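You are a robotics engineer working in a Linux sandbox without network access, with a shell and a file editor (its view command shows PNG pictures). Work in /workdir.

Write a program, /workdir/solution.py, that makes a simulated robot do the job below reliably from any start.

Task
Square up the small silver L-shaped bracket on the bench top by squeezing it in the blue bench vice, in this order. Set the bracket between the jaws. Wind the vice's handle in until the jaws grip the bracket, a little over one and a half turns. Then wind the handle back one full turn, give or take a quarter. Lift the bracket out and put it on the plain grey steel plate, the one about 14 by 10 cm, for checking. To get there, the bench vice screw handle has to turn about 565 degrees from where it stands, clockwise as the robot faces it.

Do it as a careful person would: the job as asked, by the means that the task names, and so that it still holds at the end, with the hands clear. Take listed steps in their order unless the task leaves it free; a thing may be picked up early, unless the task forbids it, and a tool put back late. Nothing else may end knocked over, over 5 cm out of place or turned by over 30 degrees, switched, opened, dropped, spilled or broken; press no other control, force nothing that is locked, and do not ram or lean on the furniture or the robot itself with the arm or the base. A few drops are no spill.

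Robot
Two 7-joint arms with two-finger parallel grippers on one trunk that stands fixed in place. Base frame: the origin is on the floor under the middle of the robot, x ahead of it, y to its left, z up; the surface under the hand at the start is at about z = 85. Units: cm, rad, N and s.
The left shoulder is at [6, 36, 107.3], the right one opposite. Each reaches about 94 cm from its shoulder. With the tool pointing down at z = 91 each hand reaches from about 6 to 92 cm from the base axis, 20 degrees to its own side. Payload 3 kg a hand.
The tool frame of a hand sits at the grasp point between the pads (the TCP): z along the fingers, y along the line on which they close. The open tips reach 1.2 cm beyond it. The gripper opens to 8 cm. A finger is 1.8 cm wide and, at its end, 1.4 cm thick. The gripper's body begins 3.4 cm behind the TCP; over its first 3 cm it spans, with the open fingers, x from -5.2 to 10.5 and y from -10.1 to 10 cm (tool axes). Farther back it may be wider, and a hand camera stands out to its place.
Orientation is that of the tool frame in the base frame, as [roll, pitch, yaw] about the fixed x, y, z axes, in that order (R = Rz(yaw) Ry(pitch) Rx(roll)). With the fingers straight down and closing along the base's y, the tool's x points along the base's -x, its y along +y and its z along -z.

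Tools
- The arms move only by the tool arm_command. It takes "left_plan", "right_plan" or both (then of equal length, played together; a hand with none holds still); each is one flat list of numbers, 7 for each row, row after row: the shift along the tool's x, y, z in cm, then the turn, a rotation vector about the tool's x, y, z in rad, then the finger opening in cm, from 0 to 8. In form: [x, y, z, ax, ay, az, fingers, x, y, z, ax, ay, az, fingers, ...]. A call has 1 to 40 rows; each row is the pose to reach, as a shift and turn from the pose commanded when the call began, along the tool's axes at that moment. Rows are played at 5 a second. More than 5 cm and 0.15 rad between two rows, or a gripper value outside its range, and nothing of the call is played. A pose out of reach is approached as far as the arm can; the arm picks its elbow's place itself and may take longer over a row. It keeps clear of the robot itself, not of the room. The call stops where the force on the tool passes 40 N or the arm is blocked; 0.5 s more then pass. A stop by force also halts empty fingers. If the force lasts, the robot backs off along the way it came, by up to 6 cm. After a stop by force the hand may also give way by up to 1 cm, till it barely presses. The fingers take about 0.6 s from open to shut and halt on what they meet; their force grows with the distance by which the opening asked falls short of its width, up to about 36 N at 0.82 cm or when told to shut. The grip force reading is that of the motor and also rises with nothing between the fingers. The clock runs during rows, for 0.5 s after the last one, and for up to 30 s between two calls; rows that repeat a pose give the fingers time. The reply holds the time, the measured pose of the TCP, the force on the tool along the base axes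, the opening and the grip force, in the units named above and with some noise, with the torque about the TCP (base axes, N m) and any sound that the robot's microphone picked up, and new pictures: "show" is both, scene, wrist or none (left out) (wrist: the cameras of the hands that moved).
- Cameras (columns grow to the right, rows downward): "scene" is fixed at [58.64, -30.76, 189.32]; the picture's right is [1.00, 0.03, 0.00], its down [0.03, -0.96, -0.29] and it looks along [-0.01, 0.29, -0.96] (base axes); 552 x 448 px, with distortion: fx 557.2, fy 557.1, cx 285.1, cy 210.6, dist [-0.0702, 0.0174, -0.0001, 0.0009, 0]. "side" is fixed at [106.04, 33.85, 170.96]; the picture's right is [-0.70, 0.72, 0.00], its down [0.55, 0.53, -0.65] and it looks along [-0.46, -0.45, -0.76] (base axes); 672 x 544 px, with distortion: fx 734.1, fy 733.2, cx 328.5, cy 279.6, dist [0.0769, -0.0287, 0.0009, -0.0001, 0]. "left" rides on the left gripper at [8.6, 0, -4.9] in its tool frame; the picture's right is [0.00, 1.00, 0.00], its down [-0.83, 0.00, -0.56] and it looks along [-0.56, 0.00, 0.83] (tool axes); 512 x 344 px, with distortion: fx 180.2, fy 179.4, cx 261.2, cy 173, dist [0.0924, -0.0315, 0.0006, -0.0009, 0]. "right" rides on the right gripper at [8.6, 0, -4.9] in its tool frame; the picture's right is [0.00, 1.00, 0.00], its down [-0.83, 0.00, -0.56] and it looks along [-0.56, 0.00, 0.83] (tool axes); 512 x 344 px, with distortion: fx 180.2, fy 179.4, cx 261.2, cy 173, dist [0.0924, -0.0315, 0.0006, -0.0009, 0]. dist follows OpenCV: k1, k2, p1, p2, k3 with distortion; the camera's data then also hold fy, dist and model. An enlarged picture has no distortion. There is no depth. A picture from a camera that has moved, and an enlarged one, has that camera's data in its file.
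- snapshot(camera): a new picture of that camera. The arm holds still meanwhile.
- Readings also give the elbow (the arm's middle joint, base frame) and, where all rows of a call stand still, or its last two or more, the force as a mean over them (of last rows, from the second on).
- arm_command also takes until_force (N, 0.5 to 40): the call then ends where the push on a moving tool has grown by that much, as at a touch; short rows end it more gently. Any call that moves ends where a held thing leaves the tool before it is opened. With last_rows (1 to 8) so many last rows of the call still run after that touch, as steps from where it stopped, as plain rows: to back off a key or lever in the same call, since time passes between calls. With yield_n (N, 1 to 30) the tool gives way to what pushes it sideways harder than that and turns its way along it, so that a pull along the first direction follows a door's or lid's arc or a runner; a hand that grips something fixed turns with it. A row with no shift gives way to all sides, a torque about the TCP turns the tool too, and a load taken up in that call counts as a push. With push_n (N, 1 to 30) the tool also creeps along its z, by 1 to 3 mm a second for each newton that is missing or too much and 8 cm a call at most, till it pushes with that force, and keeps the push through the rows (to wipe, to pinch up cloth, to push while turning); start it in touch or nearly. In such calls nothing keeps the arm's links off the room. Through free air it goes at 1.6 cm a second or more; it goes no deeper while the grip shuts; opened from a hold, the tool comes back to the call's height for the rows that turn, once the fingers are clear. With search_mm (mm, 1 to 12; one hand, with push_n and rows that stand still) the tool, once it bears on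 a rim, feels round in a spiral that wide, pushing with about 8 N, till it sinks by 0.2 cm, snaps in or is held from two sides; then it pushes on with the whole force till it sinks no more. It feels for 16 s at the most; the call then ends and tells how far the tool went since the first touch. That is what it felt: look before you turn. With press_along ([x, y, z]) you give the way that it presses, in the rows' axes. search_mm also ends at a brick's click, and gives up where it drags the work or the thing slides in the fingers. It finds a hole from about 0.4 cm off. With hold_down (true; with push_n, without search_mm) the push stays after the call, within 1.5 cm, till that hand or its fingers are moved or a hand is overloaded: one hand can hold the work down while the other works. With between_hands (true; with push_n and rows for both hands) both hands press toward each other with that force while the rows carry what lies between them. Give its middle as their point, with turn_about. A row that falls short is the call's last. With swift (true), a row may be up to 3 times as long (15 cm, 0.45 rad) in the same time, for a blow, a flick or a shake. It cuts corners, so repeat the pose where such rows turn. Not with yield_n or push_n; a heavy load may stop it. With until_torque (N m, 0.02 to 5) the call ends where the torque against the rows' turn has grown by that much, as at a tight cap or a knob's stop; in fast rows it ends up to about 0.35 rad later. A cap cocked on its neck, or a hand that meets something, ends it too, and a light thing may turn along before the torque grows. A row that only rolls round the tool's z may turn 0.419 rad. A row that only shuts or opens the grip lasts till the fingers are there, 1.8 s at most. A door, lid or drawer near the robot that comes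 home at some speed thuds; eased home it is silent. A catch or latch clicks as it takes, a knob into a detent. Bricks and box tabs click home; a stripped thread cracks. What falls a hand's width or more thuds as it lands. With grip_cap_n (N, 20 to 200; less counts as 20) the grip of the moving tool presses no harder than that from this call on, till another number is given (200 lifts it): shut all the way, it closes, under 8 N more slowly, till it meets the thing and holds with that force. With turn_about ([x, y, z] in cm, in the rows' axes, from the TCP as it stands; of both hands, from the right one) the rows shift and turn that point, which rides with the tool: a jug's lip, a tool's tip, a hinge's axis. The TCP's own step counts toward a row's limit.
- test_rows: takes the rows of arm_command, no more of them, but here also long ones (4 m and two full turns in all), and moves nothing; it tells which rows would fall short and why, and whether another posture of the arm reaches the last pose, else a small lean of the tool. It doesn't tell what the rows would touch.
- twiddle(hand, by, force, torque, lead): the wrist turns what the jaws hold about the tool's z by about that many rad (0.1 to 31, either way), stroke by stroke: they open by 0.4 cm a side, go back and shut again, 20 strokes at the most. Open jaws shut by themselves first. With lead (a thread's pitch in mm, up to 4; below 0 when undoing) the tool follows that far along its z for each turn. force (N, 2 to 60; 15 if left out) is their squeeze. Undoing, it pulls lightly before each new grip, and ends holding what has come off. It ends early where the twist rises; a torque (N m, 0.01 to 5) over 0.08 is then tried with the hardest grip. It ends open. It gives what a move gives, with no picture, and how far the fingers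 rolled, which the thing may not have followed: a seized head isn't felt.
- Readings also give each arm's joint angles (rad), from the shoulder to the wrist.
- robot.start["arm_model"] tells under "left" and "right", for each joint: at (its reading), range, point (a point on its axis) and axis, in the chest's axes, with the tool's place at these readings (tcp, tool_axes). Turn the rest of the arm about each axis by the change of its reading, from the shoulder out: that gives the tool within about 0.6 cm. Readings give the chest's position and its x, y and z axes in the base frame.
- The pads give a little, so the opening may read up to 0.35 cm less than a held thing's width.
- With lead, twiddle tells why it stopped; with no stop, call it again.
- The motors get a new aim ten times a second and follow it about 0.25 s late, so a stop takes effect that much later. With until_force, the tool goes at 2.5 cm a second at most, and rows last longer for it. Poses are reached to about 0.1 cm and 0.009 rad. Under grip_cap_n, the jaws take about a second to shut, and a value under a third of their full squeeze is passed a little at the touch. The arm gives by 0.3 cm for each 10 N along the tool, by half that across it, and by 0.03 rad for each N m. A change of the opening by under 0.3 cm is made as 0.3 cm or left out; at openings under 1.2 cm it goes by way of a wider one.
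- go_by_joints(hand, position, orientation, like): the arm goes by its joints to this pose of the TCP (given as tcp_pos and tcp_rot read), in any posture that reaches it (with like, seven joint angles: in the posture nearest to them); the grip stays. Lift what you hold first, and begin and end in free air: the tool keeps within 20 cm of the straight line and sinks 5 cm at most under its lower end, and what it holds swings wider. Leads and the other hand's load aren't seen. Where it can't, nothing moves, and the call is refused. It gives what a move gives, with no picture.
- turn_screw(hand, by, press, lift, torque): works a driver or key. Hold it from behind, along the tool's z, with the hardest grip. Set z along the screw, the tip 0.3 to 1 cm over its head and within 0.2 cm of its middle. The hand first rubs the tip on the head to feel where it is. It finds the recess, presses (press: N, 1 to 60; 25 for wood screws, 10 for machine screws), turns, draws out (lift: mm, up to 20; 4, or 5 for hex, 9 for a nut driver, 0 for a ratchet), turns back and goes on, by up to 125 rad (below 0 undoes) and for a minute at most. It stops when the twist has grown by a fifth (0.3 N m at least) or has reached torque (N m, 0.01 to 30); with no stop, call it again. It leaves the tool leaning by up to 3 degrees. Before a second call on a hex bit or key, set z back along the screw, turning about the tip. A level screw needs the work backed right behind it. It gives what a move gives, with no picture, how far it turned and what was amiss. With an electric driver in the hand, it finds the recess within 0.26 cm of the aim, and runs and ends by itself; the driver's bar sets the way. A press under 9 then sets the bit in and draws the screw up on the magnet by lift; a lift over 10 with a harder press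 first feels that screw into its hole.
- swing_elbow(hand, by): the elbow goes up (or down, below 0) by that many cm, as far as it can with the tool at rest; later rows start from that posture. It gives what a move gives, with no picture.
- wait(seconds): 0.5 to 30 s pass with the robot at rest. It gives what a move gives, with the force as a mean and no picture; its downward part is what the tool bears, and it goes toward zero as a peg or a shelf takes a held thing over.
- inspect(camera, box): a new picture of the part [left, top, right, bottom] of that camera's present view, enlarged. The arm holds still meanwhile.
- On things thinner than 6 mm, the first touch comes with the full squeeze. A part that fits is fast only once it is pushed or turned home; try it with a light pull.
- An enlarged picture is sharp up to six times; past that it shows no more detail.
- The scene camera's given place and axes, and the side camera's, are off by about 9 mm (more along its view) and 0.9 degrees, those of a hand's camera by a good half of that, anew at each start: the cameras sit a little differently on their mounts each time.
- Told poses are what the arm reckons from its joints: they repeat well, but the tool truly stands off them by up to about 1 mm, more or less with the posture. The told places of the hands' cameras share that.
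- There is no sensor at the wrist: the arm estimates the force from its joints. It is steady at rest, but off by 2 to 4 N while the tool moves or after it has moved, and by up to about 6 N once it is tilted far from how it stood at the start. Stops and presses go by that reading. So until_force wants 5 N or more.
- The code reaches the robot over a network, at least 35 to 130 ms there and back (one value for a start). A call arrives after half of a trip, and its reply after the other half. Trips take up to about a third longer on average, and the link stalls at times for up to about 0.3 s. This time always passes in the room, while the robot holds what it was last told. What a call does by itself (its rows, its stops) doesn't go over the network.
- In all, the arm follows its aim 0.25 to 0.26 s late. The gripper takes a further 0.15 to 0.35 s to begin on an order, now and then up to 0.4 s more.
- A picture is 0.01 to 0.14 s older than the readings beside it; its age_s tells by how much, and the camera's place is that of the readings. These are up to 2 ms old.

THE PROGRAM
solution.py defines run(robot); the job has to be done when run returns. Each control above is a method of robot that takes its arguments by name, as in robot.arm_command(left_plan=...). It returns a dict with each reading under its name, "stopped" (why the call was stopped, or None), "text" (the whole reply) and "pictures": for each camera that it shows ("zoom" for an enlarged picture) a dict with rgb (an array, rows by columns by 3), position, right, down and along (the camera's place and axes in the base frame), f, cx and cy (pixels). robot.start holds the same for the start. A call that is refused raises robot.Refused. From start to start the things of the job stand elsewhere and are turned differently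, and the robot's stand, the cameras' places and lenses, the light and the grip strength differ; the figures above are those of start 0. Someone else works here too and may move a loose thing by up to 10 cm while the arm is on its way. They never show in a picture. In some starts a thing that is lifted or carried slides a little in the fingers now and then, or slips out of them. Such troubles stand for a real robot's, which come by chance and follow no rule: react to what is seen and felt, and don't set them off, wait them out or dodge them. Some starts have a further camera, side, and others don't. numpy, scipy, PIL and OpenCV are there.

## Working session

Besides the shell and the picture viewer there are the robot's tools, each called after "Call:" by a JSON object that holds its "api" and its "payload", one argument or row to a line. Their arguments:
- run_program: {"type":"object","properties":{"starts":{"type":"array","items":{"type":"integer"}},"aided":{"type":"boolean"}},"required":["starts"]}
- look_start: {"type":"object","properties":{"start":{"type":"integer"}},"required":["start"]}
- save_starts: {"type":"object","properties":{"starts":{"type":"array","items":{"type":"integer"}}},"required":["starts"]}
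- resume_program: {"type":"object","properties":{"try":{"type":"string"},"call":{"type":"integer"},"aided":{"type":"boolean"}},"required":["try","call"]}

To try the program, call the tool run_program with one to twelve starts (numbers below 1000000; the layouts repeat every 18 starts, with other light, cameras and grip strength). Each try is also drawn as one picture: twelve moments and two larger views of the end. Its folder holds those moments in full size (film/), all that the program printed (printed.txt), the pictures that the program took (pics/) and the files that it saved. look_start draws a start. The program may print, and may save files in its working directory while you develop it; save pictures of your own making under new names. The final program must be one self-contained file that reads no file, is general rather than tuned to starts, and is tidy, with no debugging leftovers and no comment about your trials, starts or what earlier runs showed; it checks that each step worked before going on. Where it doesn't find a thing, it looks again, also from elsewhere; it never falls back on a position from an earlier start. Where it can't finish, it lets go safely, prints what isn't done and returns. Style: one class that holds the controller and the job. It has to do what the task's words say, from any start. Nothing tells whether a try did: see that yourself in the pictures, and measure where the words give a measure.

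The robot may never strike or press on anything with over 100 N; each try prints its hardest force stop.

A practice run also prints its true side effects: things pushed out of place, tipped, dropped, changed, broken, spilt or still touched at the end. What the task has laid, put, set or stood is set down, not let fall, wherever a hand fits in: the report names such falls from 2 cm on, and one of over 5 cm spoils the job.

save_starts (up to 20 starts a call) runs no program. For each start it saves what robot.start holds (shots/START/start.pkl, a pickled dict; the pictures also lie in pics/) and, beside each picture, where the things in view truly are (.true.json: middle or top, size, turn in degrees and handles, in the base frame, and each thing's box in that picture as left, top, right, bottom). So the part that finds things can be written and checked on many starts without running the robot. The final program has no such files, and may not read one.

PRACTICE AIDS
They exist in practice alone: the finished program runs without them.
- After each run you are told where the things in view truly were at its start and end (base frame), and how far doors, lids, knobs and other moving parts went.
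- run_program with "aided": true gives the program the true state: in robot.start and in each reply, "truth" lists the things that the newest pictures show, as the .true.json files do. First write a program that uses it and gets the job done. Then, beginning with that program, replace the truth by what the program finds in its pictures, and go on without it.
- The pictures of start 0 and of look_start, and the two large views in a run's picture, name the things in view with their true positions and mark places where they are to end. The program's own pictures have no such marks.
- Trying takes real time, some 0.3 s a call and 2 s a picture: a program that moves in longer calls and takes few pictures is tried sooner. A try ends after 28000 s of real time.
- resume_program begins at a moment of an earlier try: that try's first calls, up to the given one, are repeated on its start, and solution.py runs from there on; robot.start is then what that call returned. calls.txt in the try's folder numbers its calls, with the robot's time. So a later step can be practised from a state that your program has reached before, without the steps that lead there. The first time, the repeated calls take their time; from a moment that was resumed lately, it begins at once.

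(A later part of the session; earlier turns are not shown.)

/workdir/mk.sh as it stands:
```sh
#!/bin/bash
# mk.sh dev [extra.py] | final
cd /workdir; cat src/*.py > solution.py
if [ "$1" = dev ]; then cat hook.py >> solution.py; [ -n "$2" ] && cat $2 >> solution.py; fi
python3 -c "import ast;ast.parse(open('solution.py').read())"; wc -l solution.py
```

```bash
cd /workdir && cat src/f_job.py
```

```text
class BracketJob:
    """The controller of both arms, what it knows of the bench, and the job. A setback raises RuntimeError."""

    KNOB_LEAN, MOST_ROLL = 20, 28

    def __init__(self, robot):
        self.robot, self.state = robot, robot.start
        self.setbacks = RuntimeError, robot.Refused
        self.shoulders, self.cameras, self.surveyed = {}, {}, {}
        self.mounts = {hand: np.eye(4) for hand in SIDES}
        self.openings = {hand: 8. for hand in SIDES}
        for hand in SIDES:
            self.shoulders[hand] = np.add(robot.start['chest position'], robot.start['arm_model'][hand]['point'][0])
            view = self.view_of(hand, robot.start['pictures'][hand])
            self.cameras[hand] = Record(frame=np.linalg.inv(self.tool(hand)) @ view.told, lens=view.lens,
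                                        size=np.array(view.rgb.shape[1::-1]))
            self.surveyed[hand] = [view]
        self.hand = None
        self.bench = 85.
        self.bare = np.zeros(MAP_SHAPE, bool)
        self.vice = self.plate = self.bracket = self.held = None
        self.overturned = False
        self.vice_shape = vice_solid()
        self.crank, self.wound = 0., 0.
        self.mistrust = {hand: np.zeros(len(GRASPS)) for hand in SIDES}

    # ------------------------------------------------------------ the job

    def run(self):
        steps = [('find the vice and the plate', self.survey),
                 ('set the bracket between the jaws and wind them shut on it', self.squeeze),
                 ('wind the handle back one turn', self.slacken),
                 ('put the bracket on the plate', lambda: self.bring('plate'))]
        try:
            while steps:
                steps[0][1]()
                steps.pop(0)
        except self.setbacks as setback:
            print(f'Gave up: {setback}. Not done: {"; ".join(name for name, _ in steps)}.')
        else:
            print('The bracket was squeezed in the vice and lies on the plate.')
        try:
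            self.let_go()
            self.use(None)
        except self.setbacks as setback:
            print(f'Not done: draw the hand back ({setback}).')

    def squeeze(self):
        """Seats the bracket and winds in till the jaws grip it; a grip at the wrong turn starts it over."""
        for _ in range(3):
            self.bring('vice')
            if self.wind(GRIP_ANGLE + 60) and self.wound > GRIP_ANGLE - 35:
                return
            print(f'The jaws did not grip as they should at {self.wound:.0f} degrees; opening them again.')
            self.wind(0)
            self.leave_knob()
        raise RuntimeError('the jaws do not grip the bracket')

    def slacken(self):
        goal = self.wound - 360
        for _ in range(3):
            self.wind(goal)
            self.leave_knob()
            if abs(self.wound - goal) < 30:
                self.park()
                return
        raise RuntimeError('the handle does not go back a turn')

    def bring(self, place):
        """Carries the bracket to 'vice' or 'plate', by way of the bench if need be, till it is seen set down there."""
        set_down, trouble = False, ''
        for _ in range(25):
            try:
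                if trouble:
                    self.let_go()
                if 'cannot go' in trouble:
                    self.park()
                trouble = ''
                self.find_bracket()
                if set_down and self.arrived(place):
                    return
                set_down = False
                self.pick(place)
                self.put(place)
                set_down = True
            except self.setbacks as setback:
                trouble = str(setback)
                print(f'On the way to the {place}: {trouble}; trying again.')
        raise RuntimeError(f'the bracket does not get to the {place}')

    def arrived(self, place):
        if self.overturned or self.bracket[2, 2] < np.cos(np.radians(7)):
            return False
        if place == 'vice':
            local = np.linalg.inv(self.vice) @ self.bracket
            off = abs(local[:3, 3] - SEAT)
            return (off < (.75, .8, .5)).all() and abs(local[0, 0]) > np.cos(np.radians(8))
        self.find_plate()
        points = apply(np.linalg.inv(self.plate) @ self.bracket, BRACKET.edges)
        return (abs(points[:, :2]) < PLATE.boxes[0, 1, :2]).all() and abs(points[:, 2].min() - PLATE_TOP) < .5

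    # ------------------------------------------------------------ moving

    def tool(self, hand=None):
        hand = hand or self.hand
        return pose(self.state[f'{hand}_tcp_pos'], Rotation.from_euler('xyz', self.state[f'{hand}_tcp_rot']).as_matrix())

    def gap(self):
        return self.state[f'{self.hand}_finger_gap']

    def bearing(self, hand, points):
        way = points - self.shoulders[hand]
        return np.degrees(np.arctan2(way[..., 1], way[..., 0]))

    def middle_yaw(self, hand, tools):
        """The yaw at which the wrist stands in the middle of its travel."""
        return self.bearing(hand, tools[..., :3, 3]) + 134 * SIDES[hand]

    def wrists(self, hand, tools):
        """Where the forearm ends: behind the tool, and to the side of it that faces the shoulder."""
        fingers = tools[:, :3, 2]
        behind = tools[:, :3, 3] - WRIST_BEHIND * fingers
        return behind + WRIST_ASIDE * unit(np.cross(np.cross(fingers, self.shoulders[hand] - behind), fingers))

    def spare_reach(self, hand, tools):
        return ARM_LENGTH - np.linalg.norm(self.wrists(hand, tools) - self.shoulders[hand], axis=1)

    def clearance(self, hand, tools, heights, held=None):
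        """How high forearm and hand, with the bracket if it is held, stand over all that is under them."""
        wrists = self.wrists(hand, tools)
        along = unit(self.shoulders[hand] - wrists)
        side = unit(np.cross(Z, along))
        forearms = apply(pose(wrists, np.stack([along, side, np.cross(along, side)], -1)), FOREARM_POINTS)
        hands = apply(tools, HAND_POINTS if held is None else np.r_[HAND_POINTS, apply(held, BRACKET.edges[:80])])
        points = np.concatenate([forearms, hands], 1)
        return (points[..., 2] - height_at(heights, points)).min(1)

    def route(self, start, goal, step):
        """Poses from the start to the goal in steps that a row may take, yawing the way that the wrist can."""
        ends = np.array([start, goal])
        yaws = nearest_turn(yaw_of(ends), self.middle_yaw(self.hand, ends))
        first, last = np.c_[ends[:, :3, 3], lean_of(ends), yaws]
        turn = np.linalg.norm((last - first)[3:6]) + abs(last - first)[6]
        count = int(max(np.linalg.norm((last - first)[:3]) / step, turn / 7.5)) + 1
        return [nudge(way[:6]) @ spin(Z, way[6]) @ FINGERS_DOWN for way in np.linspace(first, last, count + 1)[1:]]

    def play(self, poses, touch=None):
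        """Takes the tool through the poses; with touch (N), tells whether a push of that much ended it."""
        ahead = np.array(poses)
        while len(ahead):
            steps = np.linalg.inv(self.tool()) @ ahead[:40]
            turns = Rotation.from_matrix(steps[:, :3, :3])
            rows = np.c_[steps[:, :3, 3], turns.as_rotvec(), np.full(len(steps), self.openings[self.hand])]
            rows = rows[np.maximum.accumulate(turns.magnitude()) < 2.2]
            ahead = ahead[len(rows):]
            plan = {f'{self.hand}_plan': rows.ravel().tolist()}
            if len(poses) > 4 and 'fall short' in self.robot.test_rows(**plan)['text']:
                raise RuntimeError('the arm cannot go that way')
            self.state = self.robot.arm_command(**plan, **({'until_force': touch} if touch else {}))
            stopped = self.state['stopped']
            if stopped and 'left the tool' in stopped:
                raise RuntimeError('it slipped out of the fingers')
            if stopped and not touch:
                raise RuntimeError('the arm met something')
            if stopped:
                return True
        if np.greater(apart(self.tool(), poses[-1]), (.8, 4)).any():
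            raise RuntimeError('the arm did not get there')
        return False

    def move(self, *goals, step=3.5, touch=None):
        poses = [self.tool()]
        for goal in goals:
            poses += self.route(poses[-1], goal, step) + [goal]
        return self.play(poses[1:] + poses[-1:], touch)

    def fingers(self, opening):
        self.openings[self.hand] = opening
        self.play([self.tool()] * 3)

    def rise(self, height):
        self.move(pose(height * Z) @ self.tool(), step=1.5)

    def travel(self, goal):
        """Goes to the pose, no higher than it takes to clear what stands in between."""
        start, heights = self.tool(), self.heights(bracket=self.held is None)
        margin, step = (3., 3.) if self.held is None else (2., 2.)
        way = np.array([start] + self.route(start, goal, step))
        rows = np.arange(len(way))
        ramps = 1.9 * np.maximum(abs(rows[:, None] - rows) - 1, 0)
        way[:, 2, 3] += np.maximum(margin - self.clearance(self.hand, way, heights, self.held) - ramps, 0).max(1)
        self.play([*self.route(start, way[0], step), *way, way[-1], *self.route(way[-1], goal, step), goal, goal])

    def use(self, hand):
        """Makes this the working hand, and draws the other one back to its own side."""
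        if self.hand not in (hand, None):
            self.park()
        self.hand = hand

    def park(self):
        """Draws the hand back to its own side, with the arm in its posture of the start."""
        rest, start = [54., 37. * SIDES[self.hand], self.bench + 31], self.robot.start
        try:
            self.travel(leaning(rest, 0, yaw_of(self.tool())))
        except RuntimeError:
            self.rise(np.clip(rest[2] - self.tool()[2, 3], 0, 15))
        self.state = self.robot.go_by_joints(hand=self.hand, position=rest, orientation=[np.pi, 0, np.pi],
                                             like=start[f'{self.hand}_joint angles'])

    def let_go(self):
        """Sets down what is still between the fingers, opens them and draws back."""
        if self.hand is None:
            return
        if self.held is not None:
            self.state = self.robot.wait(seconds=1)
            if self.gap() > .4:
                lowest = pose((self.bench + 2 - self.tool()[2, 3]) * Z) @ self.tool()
                try:
                    self.move(lowest, step=.4, touch=6)
                except RuntimeError as setback:
                    print(f'While setting it down: {setback}.')
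            self.bracket, self.held = self.tool() @ self.held, None
            self.bracket[2, 3] = height_at(self.heights(), self.bracket[:3, 3]) + 2
        self.fingers(8.)
        clearance = self.clearance(self.hand, self.tool()[None], self.heights(bracket=True))[0]
        self.rise(np.clip(3.5 - clearance, 0, 10))

    # ------------------------------------------------------------ what stands on the bench

    def fixtures(self):
        known = ((self.vice, self.vice_shape), (self.plate, PLATE))
        return [(frame, shape.boxes) for frame, shape in known if frame is not None]

    def knob(self, further=0.):
        return knob_frame(self.vice, self.crank + self.wound + further)

    def heights(self, clutter=3., bracket=False):
        """The map of heights; bench that was never seen bare counts as clutter of that height."""
        heights = (self.bench + clutter * ~self.bare).astype(np.float32)
        things = self.fixtures()
        if self.vice is not None and clutter:
            things += [(self.vice, SWIVEL_BOXES), (self.knob(), CRANK_BOXES)]
        if bracket and self.bracket is not None:
            things.append((self.bracket, BRACKET.boxes))
        for frame, boxes in things:
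            for box in boxes:
                cells, top = cover(frame, box)
                heights[cells] = np.maximum(heights[cells], top)
        return heights

    def explain(self, frame, boxes, rim):
        """Notes that the bench is hidden there by a known thing, and not by clutter."""
        for box in boxes:
            self.bare |= cover(frame, box, rim)[0]

    def note_bare(self, view):
        cells = np.c_[MAP_CORNER + MAP_CELL * lattice(*map(np.arange, MAP_SHAPE)), np.full(self.bare.size, self.bench)]
        green = cv2.morphologyEx(view.colours['green'].astype(np.uint8), cv2.MORPH_CLOSE, np.ones((3, 3)))
        self.bare |= (sample(green, project(view, cells)) > .99).reshape(MAP_SHAPE)

    # ------------------------------------------------------------ looking

    def view_of(self, hand, picture):
        return make_view(picture, self.tool(hand), self.state[f'{hand}_finger_gap'], self.mounts[hand])

    def snap(self, point=None, width=None):
        """A picture by the working hand: all of its view, or enlarged to so many cm around a point."""
        if point is None:
            return self.view_of(self.hand, self.robot.snapshot(camera=self.hand)['pictures'][self.hand])
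        camera = self.cameras[self.hand]
        aim = Record(eye=self.tool() @ camera.frame @ self.mounts[self.hand], lens=camera.lens)
        half = camera.size / 2 * np.clip(width * pixel_size(aim, point) / camera.size[0], .2, .98)
        middle = np.clip(project(aim, point), half, camera.size - half)
        box = np.r_[middle - half, middle + half].round().astype(int).tolist()
        return self.view_of(self.hand, self.robot.inspect(camera=self.hand, box=box)['pictures']['zoom'])

    def hover(self, point, height, back=0., hand=None):
        """Brings a hand's camera that high over the point and that far back from it, or as near to there as it can."""
        heights, choices = self.heights(bracket=self.held is None), []
        for name in [self.hand] if self.held is not None else [hand] if hand else SIDES:
            bearing = self.bearing(name, point)
            tool = leaning(point + height * Z, 30, bearing + 12 * SIDES[name])
            tool[:3, 3] -= tool[:3, :3] @ self.cameras[name].frame[:3, 3]
            retreats = lattice(np.arange(0, 40, 1.5), [0], np.arange(0, 20, 1.5))
            tools = pose((retreats + back * X) * (-1, 0, 1) @ spin(Z, bearing)[:3, :3].T) @ tool
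            fine = (self.spare_reach(name, tools) > 2) & (self.clearance(name, tools, heights, self.held) > 3)
            costs = np.where(fine, retreats.sum(1), np.inf) + 6 * (name != self.hand)
            choices.append((costs.min(), name, tools[costs.argmin()]))
        cost, name, tool = min(choices, key=lambda choice: choice[0])
        if np.isinf(cost):
            raise RuntimeError('there is no place to look from')
        self.use(name)
        self.travel(tool)

    def lookouts(self, first=None):
        """Wide pictures from over the first point, and then from over every part of the bench."""
        points = [np.array([x, y, self.bench]) for x, y in ((80, -15), (90, -30), (65, -25), (80, 20), (62, 10), (92, 0))]
        for point in points if first is None else [first * (1, 1, 0) + self.bench * Z] + points:
< truncated lines 300-367 >
...  return
        self.plate = known
        raise RuntimeError('the plate is not to be seen')

    def bracket_now(self):
        return self.bracket if self.held is None else self.tool() @ self.held

    def find_bracket(self):
        """Looks closely where the bracket should be; failing that, looks for it all over the bench."""
        last = None if self.bracket is None else self.bracket[:3, 3]
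        if last is not None and self.examine(self.bracket):
            return
        blockers = self.fixtures()
        for view in self.lookouts(last):
            tried = []
            for stances in (UPRIGHT, TUMBLED):
                guesses = search(BRACKET, stances, [view], view.eye[:3, 3], 24, self.heights(0), blockers)
                rated = [polish(BRACKET, [guess], [view], (.3, .3, .1, 1, 1, 4), blockers) for guess in guesses]
                for score, guess in sorted(rated, key=lambda entry: -entry[0])[:3]:
                    if score > .2 and all(apart(guess, other)[0] > 6 for other in tried):
                        tried.append(guess)
                        if self.examine(guess):
                            return
        raise RuntimeError('the bracket is not to be seen')

    def examine(self, guess, looks=3):
        """Measures the bracket from close by, near the guess and in any stance; tells whether it is there."""
        point, blockers = guess[:3, 3], self.fixtures()
        self.hover(point, 19, 6)
        views = [self.snap(point, 26)]
        self.hover(point, 18, hand=self.hand)
        views.insert(0, self.snap(point, 26))
        guesses = [guess]
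        for stances in ([], UPRIGHT, TUMBLED, PROPPED):
            if stances:
                guesses += search(BRACKET, stances, views, point, 11, self.heights(0), blockers)
            score, frame = polish(BRACKET, guesses, views, (.3, .3, .3, 5, 5, 5), blockers)
            guesses, frame = [frame], levelled(frame)
            outer, inner, other_outer, other_inner = burrs(frame, views)
            toothed = max(outer, inner, other_outer, other_inner) > .05
            if score > (.52 if toothed else .62):
                break
        if score < .3 or apply(frame, BRACKET.edges)[:, 2].min() < self.bench - .7:
            return False
        if apart(frame, guess)[0] > 2.5 and looks > 1:
            return self.examine(frame, looks - 1)
        if score < (.35 if toothed else .53):
            return False
        self.bracket, self.overturned = frame, outer < .28 * max(inner, other_outer)
        self.explain(frame, BRACKET.boxes, 1.2)
        return True

    # ------------------------------------------------------------ carrying the bracket

    def strain(self, hand, tools, heights):
        """How awkward each tool pose is for the arm; infinite if it is out of reach or the hand has no room.

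        A pose is the worse the nearer the arm's limits it lies, and the lower the camera hangs.
        """
        shape, tools = tools.shape[:-2], tools.reshape(-1, 4, 4)
        spare, lean = self.spare_reach(hand, tools), np.linalg.norm(lean_of(tools), axis=1)
        twist = nearest_turn(yaw_of(tools) - self.middle_yaw(hand, tools), 0) * SIDES[hand]
        fine = (spare > .25) & (lean < 62) & (abs(twist + 7) < 153) & (abs(tools[:, 2, 1]) < .65)
        fine[fine] = self.clearance(hand, tools[fine], heights) > .05
        cost = ((lean - 25) / 30) ** 2 + .6 * np.maximum(2.5 - spare, 0) + abs(twist + 120) / 120
        cost += 3 * np.maximum(-tools[:, 2, 0], 0)
        return np.where(fine, cost, np.inf).reshape(shape)

    def places(self, place, tilt=0):
        """The poses in which the bracket may be set down in the 'vice', on the 'plate' or on the bare 'bench'."""
        on_base = SWAP_LEGS if self.overturned else np.eye(4)
        if place == 'vice':
            return self.vice @ pose(SEAT) @ np.array(UPRIGHT[::18]) @ on_base
        if place == 'plate':
            return self.plate @ pose((PLATE_TOP + 2) * Z) @ np.array(UPRIGHT[::3]) @ on_base
        free = (self.heights() < self.bench + .1).astype(np.uint8)
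        room = cv2.distanceTransform(free, cv2.DIST_L2, 5) * MAP_CELL
        stances = np.array(UPRIGHT[::3]) @ spin(Y, tilt)
        level = self.bench - apply(stances[0], BRACKET.edges)[:, 2].min()
        spots = lattice(np.arange(55, 88, 3.), np.arange(-36, 37, 3.), [level])
        poses = (pose(spots[height_at(room, spots) > 7])[:, None] @ stances).reshape(-1, 4, 4)
        return np.r_[poses, poses @ SWAP_LEGS]

    def destinations(self, place, heights):
        """Sets of poses to carry the bracket to, with how awkward it is to take it on from each.

        First comes its place, then the bench; there it may also be set down tilted, to rock onto one leg.
        """
        yield self.places(place), np.zeros(1)
        poses = self.places('bench')
        onward = 15 + poses[:, 0, 3] / 5 + 5 * ((poses[:, 2, 2] > .5) == self.overturned)
        for hand in SIDES:
            last = self.strain(hand, self.places(place)[:, None] @ GRASPS, heights).min(0) + GRASP_COSTS
            usable = np.isfinite(last)
            costs = self.strain(hand, poses[:, None] @ GRASPS[usable], heights) + last[usable]
            onward = np.minimum(onward, costs.min(1, initial=np.inf))
        onward += np.linalg.norm(poses[:, :3, 3] - self.bracket_now()[:3, 3], axis=1) / 25
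        for tilt in (0, -25, 30, 45, 53):
            yield self.places('bench', tilt), onward + abs(tilt) / 6

    def choose(self, place, options, patience=9):
        """Of the (hand, grasps, costs) given, the best hand, grasp and pose to set the bracket down in, and whether
        that is its place."""
        heights, choices = self.heights(), []
        for rank, (poses, onward) in enumerate(self.destinations(place, heights)):
            for hand, grasps, costs in options:
                usable = np.flatnonzero(np.isfinite(costs))
                total = self.strain(hand, poses[:, None] @ grasps[usable], heights) + costs[usable] + onward[:, None]
                if np.isfinite(total).any():
                    row, column = np.unravel_index(total.argmin(), total.shape)
                    choices.append((total.min(), hand, usable[column], poses[row], rank == 0))
            if any(choice[0] < patience for choice in choices):
                break
        if not choices:
            raise RuntimeError('no hand can carry the bracket from where it is')
        return min(choices, key=lambda choice: choice[0])[1:]

    def approaches(self, hand):
        """For each grasp, its cost and the skew to come at it with: a leg taken askew turns as the fingers close."""
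        tools = np.tile(self.bracket @ GRASPS, (len(SKEWS), 1, 1, 1))
        tools[..., :3, :3] = [spin(Z, skew)[:3, :3] @ tools[0, :, :3, :3] for skew in SKEWS]
        may_turn = (GRASP_WIDTHS < 2) & (abs(tools[0, :, 2, 1]) < .1)
        costs = self.strain(hand, tools, self.heights()) + GRASP_COSTS + self.mistrust[hand]
        costs[SKEWS != 0] += np.where(may_turn, 2 + abs(SKEWS[SKEWS != 0, None]) / 30, np.inf)
        fine = np.isfinite(costs)
        points = apply(np.linalg.inv(tools[fine]) @ self.bracket, BRACKET.edges)
        costs[fine] += np.where(inside(OPEN_HAND, points).any(1), np.inf, 0)
        return costs.min(0), SKEWS[costs.argmin(0)]

    def sight_bracket(self, expected, freedom):
        """The bracket's pose in a picture from where the hand is; it has to be near the pose expected."""
        view = self.snap(expected[:3, 3], 17)
        score, frame = polish(BRACKET, [expected], [view], freedom, self.fixtures())
        if score < .22:
            raise RuntimeError('the bracket is not where it was')
        return frame, score, view

    def pick(self, place):
        ways = {hand: self.approaches(hand) for hand in SIDES}
        hand, index, _, _ = self.choose(place, [(hand, GRASPS, costs) for hand, (costs, _) in ways.items()], 7)
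        grasp, skew = GRASPS[index], ways[hand][1][index]
        approach = grasp @ spin((self.bracket @ grasp)[2, :3], skew)
        alike = (GRASPS[:, :3, :3] * grasp[:3, :3]).sum((1, 2)) > 2.97
        across = (self.bracket @ approach)[:3, 1]
        above = pose(4.5 * unit(Z - across * across[2]))
        self.use(hand)
        self.mistrust[hand][alike] += 1.5
        self.travel(above @ self.bracket @ approach)
        self.bracket = self.sight_bracket(self.bracket, (.3, .3, .2, 0, 0, 2))[0]
        if self.move(above @ self.bracket @ approach, self.bracket @ approach, step=.6, touch=8):
            self.rise(3)
            raise RuntimeError('the fingers touched something')
        self.sight_bracket(self.bracket, (.2, .2, .1, 0, 0, 1))
        self.held = np.linalg.inv(grasp)
        self.fingers(0.)
        if abs(self.gap() - GRASP_WIDTHS[index]) > .4:
            raise RuntimeError('the fingers did not close on the bracket')
        slack = .8 if skew else .15
        self.held = np.linalg.inv(self.tool()) @ self.sight_bracket(self.bracket_now(), (slack, slack, .1, 0, 0, 2))[0]
        self.mistrust[hand][alike] -= 1.5

    def check_hold(self):
        """Looks at how the bracket sits in the fingers, and returns that picture."""
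        expected = self.bracket_now()
        frame, score, view = self.sight_bracket(expected, (.5, .5, .5, 7, 7, 7))
        if score > polish(BRACKET, [expected], [view], (.03, .03, .03, .3, .3, .3), self.fixtures())[0] + .05:
            self.held = np.linalg.inv(self.tool()) @ frame
        self.bracket = self.bracket_now()
        return view

    def put(self, place):
        """Carries the held bracket over its place, lines it up there by eye, and lowers it till it rests."""
        def aim():
            grasp = np.linalg.inv(self.held)
            _, _, goal, direct = self.choose(place, [(self.hand, grasp[None], np.zeros(1))])
            return goal @ grasp, direct
        over = pose(2.4 * Z)
        goal, direct = aim()
        asides = [0, -.25, .25, -.45, .45]
        for _ in range(8):
            self.travel(over @ goal)
            view = self.check_hold()
            if direct and place == 'vice':
                self.measure_vice([view])
            elif direct:
                self.find_plate()
            goal, direct = aim()
            if np.greater(apart(over @ goal, self.tool()), (1, 4)).any():
                continue
            goal = pose(asides[0] * self.vice[:3, 0]) @ goal
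            asides = np.roll(asides, -1)
            self.move(over @ goal, step=.5)
            for _ in range(2):
                self.move(pose(-.6 * Z) @ goal, step=.25, touch=6)
                if self.tool()[2, 3] < goal[2, 3] + .45:
                    self.bracket, self.held = goal @ self.held, None
                    self.fingers(8.)
                    self.rise(5)
                    return
            self.move(over @ goal, step=.5)
        raise RuntimeError('the bracket does not settle in its place')

    # ------------------------------------------------------------ the handle

    def crank_hand(self):
        return 'left' if apply(self.vice, SCREW_AXIS)[1] > 0 else 'right'

    def knob_grip(self, roll, further=0.):
        """The tool's pose on the knob, rolled about it from above, with the camera away from the vice."""
        place = pose(self.knob(further)[:3, 3], self.vice[:3, :3])
        return place @ spin(X, roll) @ spin(Y, -self.KNOB_LEAN) @ spin(Z, 180) @ FINGERS_DOWN

    def over_crank(self, knob=None):
        """The tool's pose clear over the crank's whole round: over its middle, or over the knob's frame."""
        tool, hub = self.knob_grip(0), apply(self.vice, SCREW_AXIS)
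        tool[:3, 3] = hub if knob is None else knob[:3, 3]
        tool[2, 3] = hub[2] + CRANK_RADIUS + 6
        return tool

    def take_knob(self, roll):
        """Grips the knob, or grips it anew, with the hand rolled by that much."""
        for _ in range(3):
            if self.hand and apart(self.tool(), self.knob())[0] < 1:
                self.fingers(4.6)
            else:
                self.use(self.crank_hand())
                self.measure_vice(self.surveyed[self.hand])
                self.travel(self.over_crank())
                self.sight_knob()
                self.move(self.over_crank(self.knob()), pose(4 * Z) @ self.knob_grip(0))
                if self.move(self.knob_grip(0), step=.6, touch=10):
                    self.leave_knob()
                    continue
            if not self.move(self.knob_grip(roll), touch=15):
                self.fingers(0.)
                if abs(self.gap() - KNOB_WIDTH) < .45:
                    return
            self.leave_knob()
        raise RuntimeError('the fingers do not get hold of the handle')

    def leave_knob(self):
        self.fingers(8.)
        self.move(self.knob_grip(0), self.over_crank(self.knob()), self.over_crank(), step=1.5)
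        self.sight_knob()

    def sight_knob(self):
        error = self.measure_crank([self.snap(apply(self.vice, SCREW_AXIS + 3 * X), 28)], 90)
        if self.wound == 0:
            self.crank += error
        elif abs(error) > 8:
            self.wound += error

    def stroke(self, sweep, closing):
        """Turns the handle by so many degrees, the hand rolling with the knob; tells whether a push ended that."""
        roll = SIDES[self.crank_hand()] * (self.MOST_ROLL - abs(sweep) / 2) - sweep / 2
        self.take_knob(roll)
        angles = np.linspace(0, sweep, int(abs(sweep) / (1.4 if closing else 5)) + 2)[1:]
        stopped = self.play([self.knob_grip(roll + angle, angle) for angle in angles], 14 if closing else 22)
        _, y, z = apply(np.linalg.inv(self.vice), self.tool()[:3, 3]) - SCREW_AXIS
        self.wound = nearest_turn(np.degrees(np.arctan2(-y, z)) - self.crank, self.wound)
        self.vice_shape = vice_solid(min(self.wound, GRIP_ANGLE))
        return stopped

    def wind(self, goal):
        """Turns the handle, stroke by stroke, till it is wound in by the goal; tells whether it went tight before.

        Near the grip the strokes are short and slow, so as to feel it.
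        """
        sense, stopped_at, mishaps = np.sign(goal - self.wound), [], 0
        while sense * (goal - self.wound) > 3:
            closing = sense > 0 and self.wound > GRIP_ANGLE - 50
            try:
                stopped = self.stroke(sense * min(25 if closing else 40, abs(goal - self.wound)), closing)
            except self.setbacks as setback:
                mishaps += 1
                if mishaps > 3:
                    raise
                print(f'At the handle: {setback}; taking hold anew.')
                self.leave_knob()
                continue
            stopped_at = stopped_at + [self.wound] if stopped else []
            tries = 2 if closing else 4
            if len(stopped_at) >= tries and abs(self.wound - stopped_at[-tries]) < 5:
                return True
        return False


def run(robot):
    BracketJob(robot).run()
```

```bash
cd /workdir && sed -n 296,372p src/f_job.py; cat hook.py; cat lg.sh; ./mk.sh dev
```

```text
    def lookouts(self, first=None):
        """Wide pictures from over the first point, and then from over every part of the bench."""
        points = [np.array([x, y, self.bench]) for x, y in ((80, -15), (90, -30), (65, -25), (80, 20), (62, 10), (92, 0))]
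        for point in points if first is None else [first * (1, 1, 0) + self.bench * Z] + points:
            self.hover(point, 32)
            view = self.snap()
            self.note_bare(view)
            yield view

    def survey(self):
        """Turns each hand about over the bench, calibrates its camera from those views, and finds vice and plate."""
        self.use('right')
        for hand, side in SIDES.items():
            self.use(hand)
            for x, y, height, lean, yaw in ((58, 22, 28, 12, 165), (62, 22, 27, 0, 110), (66, 14, 25, 20, 55),
                                            (70, 14, 25, 0, 0), (72, 14, 25, 35, 0)):
                self.move(leaning((x, y * side, self.bench + height), lean, yaw * side))
                self.surveyed[hand].append(self.snap())
        for guess in self.bench + np.array([0, -4, 4, -8, 8]):
            mounts, level, agreed = calibrate(list(self.surveyed.values()), guess)
            if min(agreed) > 150:
                break
        else:
            raise RuntimeError('the cameras cannot be calibrated')
        self.mounts, self.bench = dict(zip(SIDES, mounts)), level
        for views in self.surveyed.values():
            for view in views:
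                self.note_bare(view)
        self.find_vice()
        self.find_plate()

    def find_vice(self):
        surveyed = sum(self.surveyed.values(), [])
        others = [views[k] for views in self.surveyed.values() for k in (-1, -3)]
        for view in chain(others[::2], self.lookouts()):
            views = [view] + [other for other in others if other is not view]
            guesses = search(self.vice_shape, UPRIGHT, views, view.eye[:3, 3], 30, self.heights(0), size=4, count=4)
            score, frame = polish(self.vice_shape, guesses, views, (1, 1, 0, 0, 0, 4), size=3)
            if score > .36:
                self.vice = frame
                self.measure_vice(surveyed)
                self.explain(self.vice, self.vice_shape.boxes, 1.5)
                self.crank = self.measure_crank(surveyed, 180)
                return
        raise RuntimeError('the vice is not to be seen')

    def measure_vice(self, views):
        blockers = [] if self.bracket is None else [(self.bracket, BRACKET.boxes)]
        self.vice = fit(self.vice_shape, self.vice, views, (.5, .5, .3, 0, 0, 1), (.4, .25, .2), blockers)

    def measure_crank(self, views, span):
        """How far, within the span, the pictures show the crank from where it is believed to stand."""
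        angles = np.arange(-span, span, 2.)
        points = apply(np.array([self.knob(angle) for angle in angles]), CRANK_POINTS).reshape(-1, 3)
        seen = np.array([in_sight(view, points, self.fixtures()) for view in views])
        dark = np.array([np.clip((4.7 - sample(view.log.max(2), project(view, points))) / .6, 0, 1) for view in views])
        dark, seen = (values.reshape(len(views), len(angles), -1).sum((0, 2)) for values in (dark * seen, seen))
        return angles[np.argmax((dark + 3) / (seen + 10))]

    def find_plate(self):
        """Finds the plate in a picture from where the hand is, or else looks for it."""
        known, self.plate = self.plate, None
        for view in chain([self.snap()], self.lookouts(None if known is None else known[:3, 3])):
            blockers = self.fixtures() + ([] if self.bracket is None else [(self.bracket_now(), BRACKET.boxes)])
            score, frame = polish(PLATE, [] if known is None else [known], [view], (.3, .3, 0, 0, 0, 2), blockers, 2)
            if score < .55:
                guesses = search(PLATE, UPRIGHT[:18], [view], view.eye[:3, 3], 30, self.heights(0), blockers, 2, 4)
                score, frame = polish(PLATE, guesses, [view], (.6, .6, 0, 0, 0, 4), blockers, 2)
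            if score > .5:
                self.plate = frame
                self.explain(frame, PLATE.boxes, 1.5)
                return
        self.plate = known
        raise RuntimeError('the plate is not to be seen')

    def bracket_now(self):
        return self.bracket if self.held is None else self.tool() @ self.held


# ================= dev hook
import pickle as _pk, time as _tm, traceback as _tb
np.set_printoptions(precision=2, suppress=True, linewidth=200)
_log = open('log.txt', 'w'); _views = []
def L(*a): print(*a, file=_log, flush=True)
def F(f): return 'None' if f is None else '%s %s' % (f[:3, 3], Rotation.from_matrix(f[:3, :3]).as_euler('xyz', degrees=True).round(1))
class Proxy:
    def __init__(s, r): s.r = r; s.start = r.start; s.Refused = r.Refused; s.n = 0; s.job = None; s.carried = 0; s.truth = {}
    def __getattr__(s, name):
        def call(**kw):
            s.n += 1
            if name == 'arm_command': kw = inject(s, kw)
            try: rep = getattr(s.r, name)(**kw)
            except Exception as e: L('  !', name, e); raise
            h = s.job.hand
            if getattr(s, 'faked', 0): rep['stopped'] = 'FAKE the held thing left the tool'; s.faked = 0
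            if name == 'arm_command':
                snd = [l for l in rep['text'].split('\n') if 'sound' in l or 'heard' in l]
                L('    c%d t%.0f %s n%d%s' % (s.n, rep['time_s'], h[0], len(kw[h + '_plan']) // 7, 'g' if 'until_force' in kw else ''), rep[h + '_tcp_pos'], 'F', rep[h + '_ft_force'], 'gap', rep[h + '_finger_gap'], np.round(rep[h + '_joint angles'], 1), (rep['stopped'] or '')[:110], *snd)
            elif name == 'go_by_joints': L('    c%d t%.0f joints' % (s.n, rep['time_s']), rep[h + '_tcp_pos'], np.round(rep[h + '_joint angles'], 1), rep['stopped'])
            elif name == 'test_rows':
                if 'short' in rep['text']: L('    test', rep['text'])
            elif 'truth' in rep and name != 'wait':
                for t in rep['truth']:
                    v = {'rough bracket': (t.get('centre'), t.get('yaw'), t.get('tilt')), 'bench vice screw handle': (t.get('now'), t.get('handles')), 'bright steel plate': (t.get('centre'), t.get('yaw'))}.get(t['name'])
                    if v and v != s.truth.get(t['name']): s.truth[t['name']] = v; L('    TRUE', t['name'], v)
            return rep
        return call
def inject(s, kw): return kw
_polish = polish
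def polish(shape, guesses, views, freedom, blockers=(), size=1):
    r = _polish(shape, guesses, views, freedom, blockers, size)
    L('    polish', {id(BRACKET): 'br', id(PLATE): 'pl'}.get(id(shape), 'vice'), len(guesses), [getattr(v, 'no', -1) for v in views], '%.2f' % r[0], F(r[1]))
    for v in views[:2]:
        if hasattr(v, 'no'): _views[v.no].setdefault('fits', []).append(({id(BRACKET): 'br', id(PLATE): 'pl'}.get(id(shape), 'vice'), r[0], r[1]))
    return r
class Dev(BracketJob):
    def view_of(self, hand, picture):
        v = super().view_of(hand, picture); v.no = len(_views)
        _views.append(dict(hand=hand, pic=picture, tool=self.tool(hand), gap=self.state[hand + '_finger_gap'], call=self.robot.n, vice=getattr(self, 'vice', None), plate=getattr(self, 'plate', None), ang=getattr(self, 'crank', 0) + getattr(self, 'wound', 0), wound=getattr(self, 'wound', 0), truth=dict(self.robot.truth)))
        return v
def _wrap(name):
    f = getattr(BracketJob, name)
    def g(self, *a, **k):
        t = _tm.process_time()
        if name not in ('choose', 'measure_vice', 'measure_crank', 'arrived'): L('>', name, *[x if isinstance(x, (str, int, float)) else '' for x in a])
        try: r = f(self, *a, **k)
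        except RuntimeError as e: L('< X', name, e); raise
        x = {'measure_vice': lambda: F(self.vice), 'measure_crank': lambda: (r, self.crank, self.wound), 'wind': lambda: (r, self.wound), 'choose': lambda: (r[0], r[1], F(r[2]), r[3]), 'survey': lambda: (self.bench, [m[:3, 3] for m in self.mounts.values()]), 'check_hold': lambda: F(self.held), 'pick': lambda: (F(self.held), self.gap()), 'examine': lambda: (r, F(self.bracket), 'OVER' if self.overturned else ''), 'arrived': lambda: r}.get(name)
        if x: L('<', name, x(), 'cpu%.0f' % (_tm.process_time() - t))
        return r
    setattr(Dev, name, g)
for _n in 'survey bring find_bracket examine pick put choose check_hold measure_vice measure_crank find_plate wind let_go arrived leave_knob'.split(): _wrap(_n)
def run(robot):
    p = Proxy(robot); job = Dev(p); p.job = job
    try: job.run()
    except Exception: L(_tb.format_exc()); print(_tb.format_exc()[-400:])
    _pk.dump(dict(views=_views, mounts=job.mounts, bench=job.bench, bare=job.bare), open('views.pkl', 'wb'))
#!/bin/bash
# lg.sh run [from-pattern] : condensed log
awk -v pat="${2:-.}" '$0~pat{f=1} f' runs/$1/log.txt | grep -v "^> find_bracket\|^> examine\|^> check_hold\|^> let_go\|^> find_plate\|measure_vice" | awk '!/^    c[0-9]+ t/ || /stopped/' | sed 's/np\.int64//; s/np\.float64//g; s/np\.True_/T/; s/np\.False_/F/; s/the force on the tool changed.*/touch/; s/; the comm.*//; s/\] gap \([0-9.]*\) \[[^]]*\]/] gap \1/; s/  */ /g' | cut -c1-140
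1226 solution.py
```

Call:
{"api": "run_program", "payload": {
  "starts": [100,101]
}}

```text
start 100: the program ran to its end; ended at 525 s after 356 calls; force stops 0; side effects: none; picture: runs/019_start100/film.png
truly, at the start (base frame, cm): rough bracket middle [90.0, -6.0, 87.0], turned 90.0 degrees; bench vice top [84.7, 15.0, 95.3], turned -90.0 degrees; bench vice screw handle middle [61.9, 15.0, 97.3], turned to -0.0 degrees (shut 0.0, open 360.0); bright steel plate middle [89.0, -21.0, 85.6], turned -180.0 degrees; bench vice jaw middle [79.4, 15.0, 94.7], slid to -0.0 (shut 1.1, open -5.0); sanding block middle [70.0, -35.0, 86.5], turned 90.0 degrees
truly, at the end (base frame, cm): rough bracket middle [89.0, -21.1, 88.2], turned 90.0 degrees; bench vice top [84.7, 15.0, 95.3], turned -90.0 degrees; bench vice screw handle middle [61.9, 16.6, 92.2], turned to 214.2 degrees (shut 0.0, open 360.0); bright steel plate middle [89.0, -21.0, 85.6], turned -180.0 degrees; sanding block middle [70.0, -35.0, 86.5], turned 90.0 degrees; bench vice jaw middle [79.6, 15.0, 94.7], slid to 0.24 (shut 1.1, open -5.0); rusty shaft middle [85.0, -38.0, 86.1], turned 90.0 degrees
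truly, parts that move: bench vice screw handle turns from 0 (shut) to 360 (open) degrees: -0 at the start, -0 to 575.5 on the way, 214.2 at the end; bench vice jaw slides from 11 (shut) to -50 (open) mm: -0 at the start, -0 to 6.4 on the way, 2.4 at the end; ultrasonic bath timer dial turns from 0 (shut) to 60 (open) degrees: 0 at the start, 0 to 0 on the way, 0 at the end; ultrasonic bath start button slides from 0 (shut) to 4 (open) mm: -0 at the start, -0 to -0 on the way, -0 at the end; ultrasonic bath lid turns from 0 (shut) to 105 (open) degrees: -0 at the start, -0 to -0 on the way, -0 at the end
On the way to the vice: the bracket is not where it was; trying again.
The bracket was squeezed in the vice and lies on the plate.

start 101: the program ran to its end; ended at 486 s after 324 calls; force stops 0; side effects: none; picture: runs/019_start101/film.png
truly, at the start (base frame, cm): rough bracket middle [85.0, -11.0, 87.0], turned 90.0 degrees; bench vice top [79.7, 10.0, 95.3], turned -90.0 degrees; bench vice screw handle middle [56.9, 10.0, 97.3], turned to -0.0 degrees (shut 0.0, open 360.0); bright steel plate middle [84.0, -26.0, 85.6], turned 180.0 degrees; bench vice jaw middle [74.4, 10.0, 94.7], slid to -0.0 (shut 1.1, open -5.0); sanding block middle [65.0, -40.0, 86.5], turned 90.0 degrees
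truly, at the end (base frame, cm): rough bracket middle [84.1, -26.0, 88.2], turned 90.0 degrees; bench vice top [79.7, 10.0, 95.3], turned -90.0 degrees; bench vice screw handle middle [56.9, 11.7, 92.2], turned to 216.7 degrees (shut 0.0, open 360.0); bright steel plate middle [84.0, -26.0, 85.6], turned 180.0 degrees; sanding block middle [65.0, -40.0, 86.5], turned 90.0 degrees; bench vice jaw middle [74.6, 10.0, 94.7], slid to 0.24 (shut 1.1, open -5.0); rusty shaft middle [80.0, -43.0, 86.1], turned 90.0 degrees
truly, parts that move: bench vice screw handle turns from 0 (shut) to 360 (open) degrees: -0 at the start, -1.6 to 576 on the way, 216.7 at the end; bench vice jaw slides from 11 (shut) to -50 (open) mm: -0 at the start, -0 to 6.4 on the way, 2.4 at the end; ultrasonic bath timer dial turns from 0 (shut) to 60 (open) degrees: 0 at the start, 0 to 0 on the way, 0 at the end; ultrasonic bath start button slides from 0 (shut) to 4 (open) mm: -0 at the start, -0 to -0 on the way, -0 at the end; ultrasonic bath lid turns from 0 (shut) to 105 (open) degrees: -0 at the start, -0 to -0 on the way, -0 at the end
On the way to the vice: it slipped out of the fingers; trying again.
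The bracket was squeezed in the vice and lies on the plate.
```

```bash
cd /workdir && ./lg.sh 019_start100 | head -120
```

```text
> survey
 polish vice 4 [6, 4, 11, 9] 0.45 [86.97 14.84 85.03] [ 0. 0. -0.1]
< measure_crank ((0.0), 0.0, 0.0) cpu1
 polish pl 0 [12] 0.00 None
 polish pl 4 [12] 0.62 [ 88.89 -21.06 85.03] [0. 0. 0.1]
< survey ((85.03325942995801), [array([-0.31, 0.25, 1.36]), array([ 0.24, 0.78, -0.56])]) cpu13
> bring vice
 polish br 1 [13] 0.27 [ 83.74 -18.96 88.16] [ 0. -2.1 -1.6]
 polish br 1 [13] 0.46 [89.85 -6.1 87.1 ] [-1.4 -1. -0.5]
 polish br 1 [13] 0.14 [102.1 -39.39 87.09] [ 0.5 -0.3 -133.7]
 polish br 1 [13] 0.23 [ 84.92 -17.95 88.23] [ -0. -0.2 -90.8]
 polish br 1 [13] 0.46 [89.91 -6.01 87.03] [0.2 0.1 0.3]
 polish br 1 [13] 0.20 [90.91 -6.05 87.04] [ -0.1 0.1 -179.8]
 polish br 1 [13] 0.18 [102.59 -37.35 87.01] [ -1.4 1.1 -99.8]
 polish br 1 [13] 0.27 [ 83.75 -18.96 88.25] [ 0.7 -1.8 -2.1]
 polish br 1 [15, 14] 0.67 [89.87 -6.08 86.98] [-0.3 0.1 -0.1]
< examine (True, '[89.87 -6.08 86.98] [ 0. 0. -0.1]', '') cpu1
> pick vice
< choose ('right', (39), '[82. -6. 87.03] [0. 0. 0.]', False) cpu0
 polish br 1 [16] 0.02 [90.15 -5.23 86.99] [ 0. 0. -0.8]
< X pick the bracket is not where it was
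 polish br 1 [18, 17] 0.01 [89.56 -5.21 87.37] [ 2.4 1. -10.4]
 polish br 9 [18, 17] 0.58 [91.22 0.77 86.93] [ 0.6 0.1 -1.9]
 polish br 1 [20, 19] 0.65 [91.24 0.77 86.93] [ 0.3 -0.2 -1.7]
< examine (True, '[91.24 0.77 86.93] [ 0. 0. -1.7]', '') cpu1
< examine (True, '[91.24 0.77 86.93] [ 0. 0. -1.7]', '') cpu6
> pick vice
< choose ('right', (147), '[ 73. -12. 87.03] [ 0. 0. -60.]', False) cpu0
 polish br 1 [21] 0.77 [91.31 0.8 86.93] [ 0. 0. -1.6]
 polish br 1 [22] 0.63 [91.24 0.73 86.83] [ 0. 0. -2.8]
 polish br 1 [23] 0.72 [93.4 -0.58 86.98] [ 0.1 0.2 -52.8]
< pick ('[2.1 1.62 2.77] [140. 1. 91.1]', 0.97) cpu1
> put vice
< choose ('right', (0), '[ 73. -12. 87.03] [ 0. 0. -60.]', False) cpu0
 polish br 1 [24] 0.81 [ 73.07 -12.03 89.3 ] [ 0.1 -0.9 -59.9]
 polish br 1 [24] 0.81 [ 73.03 -12.05 89.46] [ -0. 0.2 -60.2]
< check_hold [2.1 1.62 2.77] [140. 1. 91.1] cpu0
< choose ('right', (0), '[ 73. -12. 87.03] [ 0. 0. -60.]', False) cpu0
 c77 t113 r n14g [69.29, -12.27, 87.75] F [0.9, 0.2, 0.7] gap 0.97 stopped in row 13 (right hand): touch
 polish br 1 [26, 25] 0.74 [ 73. -11.81 86.87] [ 0.7 -0.1 -59.5]
< examine (True, '[ 73. -11.81 86.87] [ 0. 0. -59.5]', '') cpu0
< arrived False cpu0
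> pick vice
< choose ('left', (43), '[84.49 14.7 97.22] [ 0. 0. -0.1]', True) cpu0
 polish br 1 [27] 0.77 [ 73. -11.76 86.93] [ 0. 0. -59.3]
 polish br 1 [28] 0.74 [ 72.99 -11.75 86.95] [ 0. 0. -59.3]
 polish br 1 [29] 0.72 [ 72.95 -11.77 86.92] [ 0.1 0.2 -59.1]
< pick ('[1.06 0.05 1.32] [-179.9 -22.5 -0.1]', 5.99) cpu1
> put vice
< choose ('left', (0), '[84.49 14.7 97.22] [ 0. 0. -0.1]', True) cpu0
 polish br 1 [30] 0.62 [84.65 14.64 99.67] [ 0.2 -0.6 -0.6]
 polish br 1 [30] 0.61 [84.65 14.66 99.64] [ 0.1 0. -0.4]
< check_hold [1.06 0.05 1.32] [-179.9 -22.5 -0.1] cpu0
< choose ('left', (0), '[84.48 14.73 97.2 ] [ 0. 0. -0.1]', True) cpu0
 c105 t159 l n14g [82.99, 14.79, 98.03] F [-0.9, -1.8, 2.1] gap 5.99 stopped in row 12 (left hand): touch
 polish br 1 [32, 31] 0.59 [84.49 14.75 97.23] [ 0.1 -0. -0. ]
< examine (True, '[84.49 14.75 97.23] [ 0. 0. -0.]', '') cpu0
< arrived True cpu0
> wind 625
< measure_crank ((0.0), (0.0), 0.0) cpu0
 c217 t319 l n18g [57.3, 18.09, 90.05] F [-0.8, -4.9, 0.4] gap 2.16 stopped in row 13 (left hand): touch
 c223 t327 l n18g [57.3, 18.12, 90.15] F [1.2, -3.0, 3.3] gap 2.12 stopped in row 6 (left hand): touch
< wind (True, (576.9543222569952)) cpu1
> wind 216.95432225699517
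< wind (False, (216.3127931078854)) cpu0
> leave_knob
< measure_crank ((-2.0), (0.0), (216.3127931078854)) cpu0
> bring plate
 polish br 1 [36, 35] 0.65 [84.88 14.72 97.22] [-0.3 0.6 0.2]
< examine (True, '[84.88 14.72 97.22] [0. 0. 0.2]', '') cpu1
> pick plate
< choose ('left', (43), '[79. -6. 87.03] [0. 0. 0.]', False) cpu0
 polish br 1 [37] 0.55 [84.85 14.73 97.25] [0. 0. 0.]
 polish br 1 [38] 0.59 [84.84 14.75 97.19] [0. 0. 0.2]
 polish br 1 [39] 0.57 [84.87 14.75 97.24] [ 0.3 -0.2 0. ]
< pick ('[1.04 0.03 1.36] [180. -22.5 0. ]', 5.99) cpu2
> put plate
< choose ('left', (0), '[79. -6. 87.03] [0. 0. 0.]', False) cpu0
 polish br 1 [40] 0.63 [78.98 -6.06 89.48] [-0.7 0.8 0.3]
 polish br 1 [40] 0.62 [78.95 -6.05 89.42] [-0.4 0.6 0. ]
< check_hold [1.04 0.03 1.36] [180. -22.5 0. ] cpu0
< choose ('left', (0), '[79. -6. 87.03] [0. 0. 0.]', False) cpu0
 c311 t458 l n15g [77.58, -6.06, 87.79] F [1.0, -2.5, 0.3] gap 5.99 stopped in row 14 (left hand): touch
 polish br 1 [42, 41] 0.63 [79.05 -6.03 86.96] [-0.8 0.2 -0. ]
< examine (True, '[79.05 -6.03 86.96] [ 0. 0. -0.]', '') cpu1
 polish pl 1 [43] 0.75 [ 88.89 -20.94 85.03] [0. 0. 0.1]
< arrived False cpu0
> pick plate
< choose ('right', (43), '[ 88.89 -20.94 88.23] [0. 0. 0.1]', True) cpu0
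 polish br 1 [44] 0.64 [79.02 -6.06 86.88] [ 0. 0. -0.]
 polish br 1 [45] 0.65 [79.03 -6.05 86.89] [0. 0. 0.1]
 polish br 1 [46] 0.66 [79.02 -6.19 86.9 ] [ 0.1 -0. 0.1]
< pick ('[0.97 0.06 1.42] [-179.9 -22.5 -0.4]', 6.01) cpu1
> put plate
< choose ('right', (0), '[ 88.89 -20.94 88.23] [0. 0. 0.1]', True) cpu0
 polish br 1 [47] 0.59 [ 88.91 -20.88 90.62] [0.1 0. 0.2]
 polish br 1 [47] 0.60 [ 88.87 -20.88 90.59] [ 0.1 -0. 0.1]
< check_hold [0.97 0.06 1.42] [-179.9 -22.5 -0.4] cpu0
 polish pl 1 [48] 0.68 [ 88.82 -21.12 85.03] [0. 0. 0.]
< choose ('right', (0), '[ 88.82 -21.12 88.23] [0. 0. 0.]', True) cpu0
 c341 t503 r n15g [87.36, -21.07, 89.01] F [0.8, -0.1, 1.0] gap 5.99 stopped in row 14 (right hand): touch
 polish br 1 [50, 49] 0.60 [ 88.82 -21.16 88.19] [0.1 0.3 0.3]
< examine (True, '[ 88.82 -21.16 88.19] [0. 0. 0.3]', '') cpu1
 polish pl 1 [51] 0.64 [ 88.86 -21.05 85.03] [ 0. 0. -0.1]
< arrived True cpu0
```

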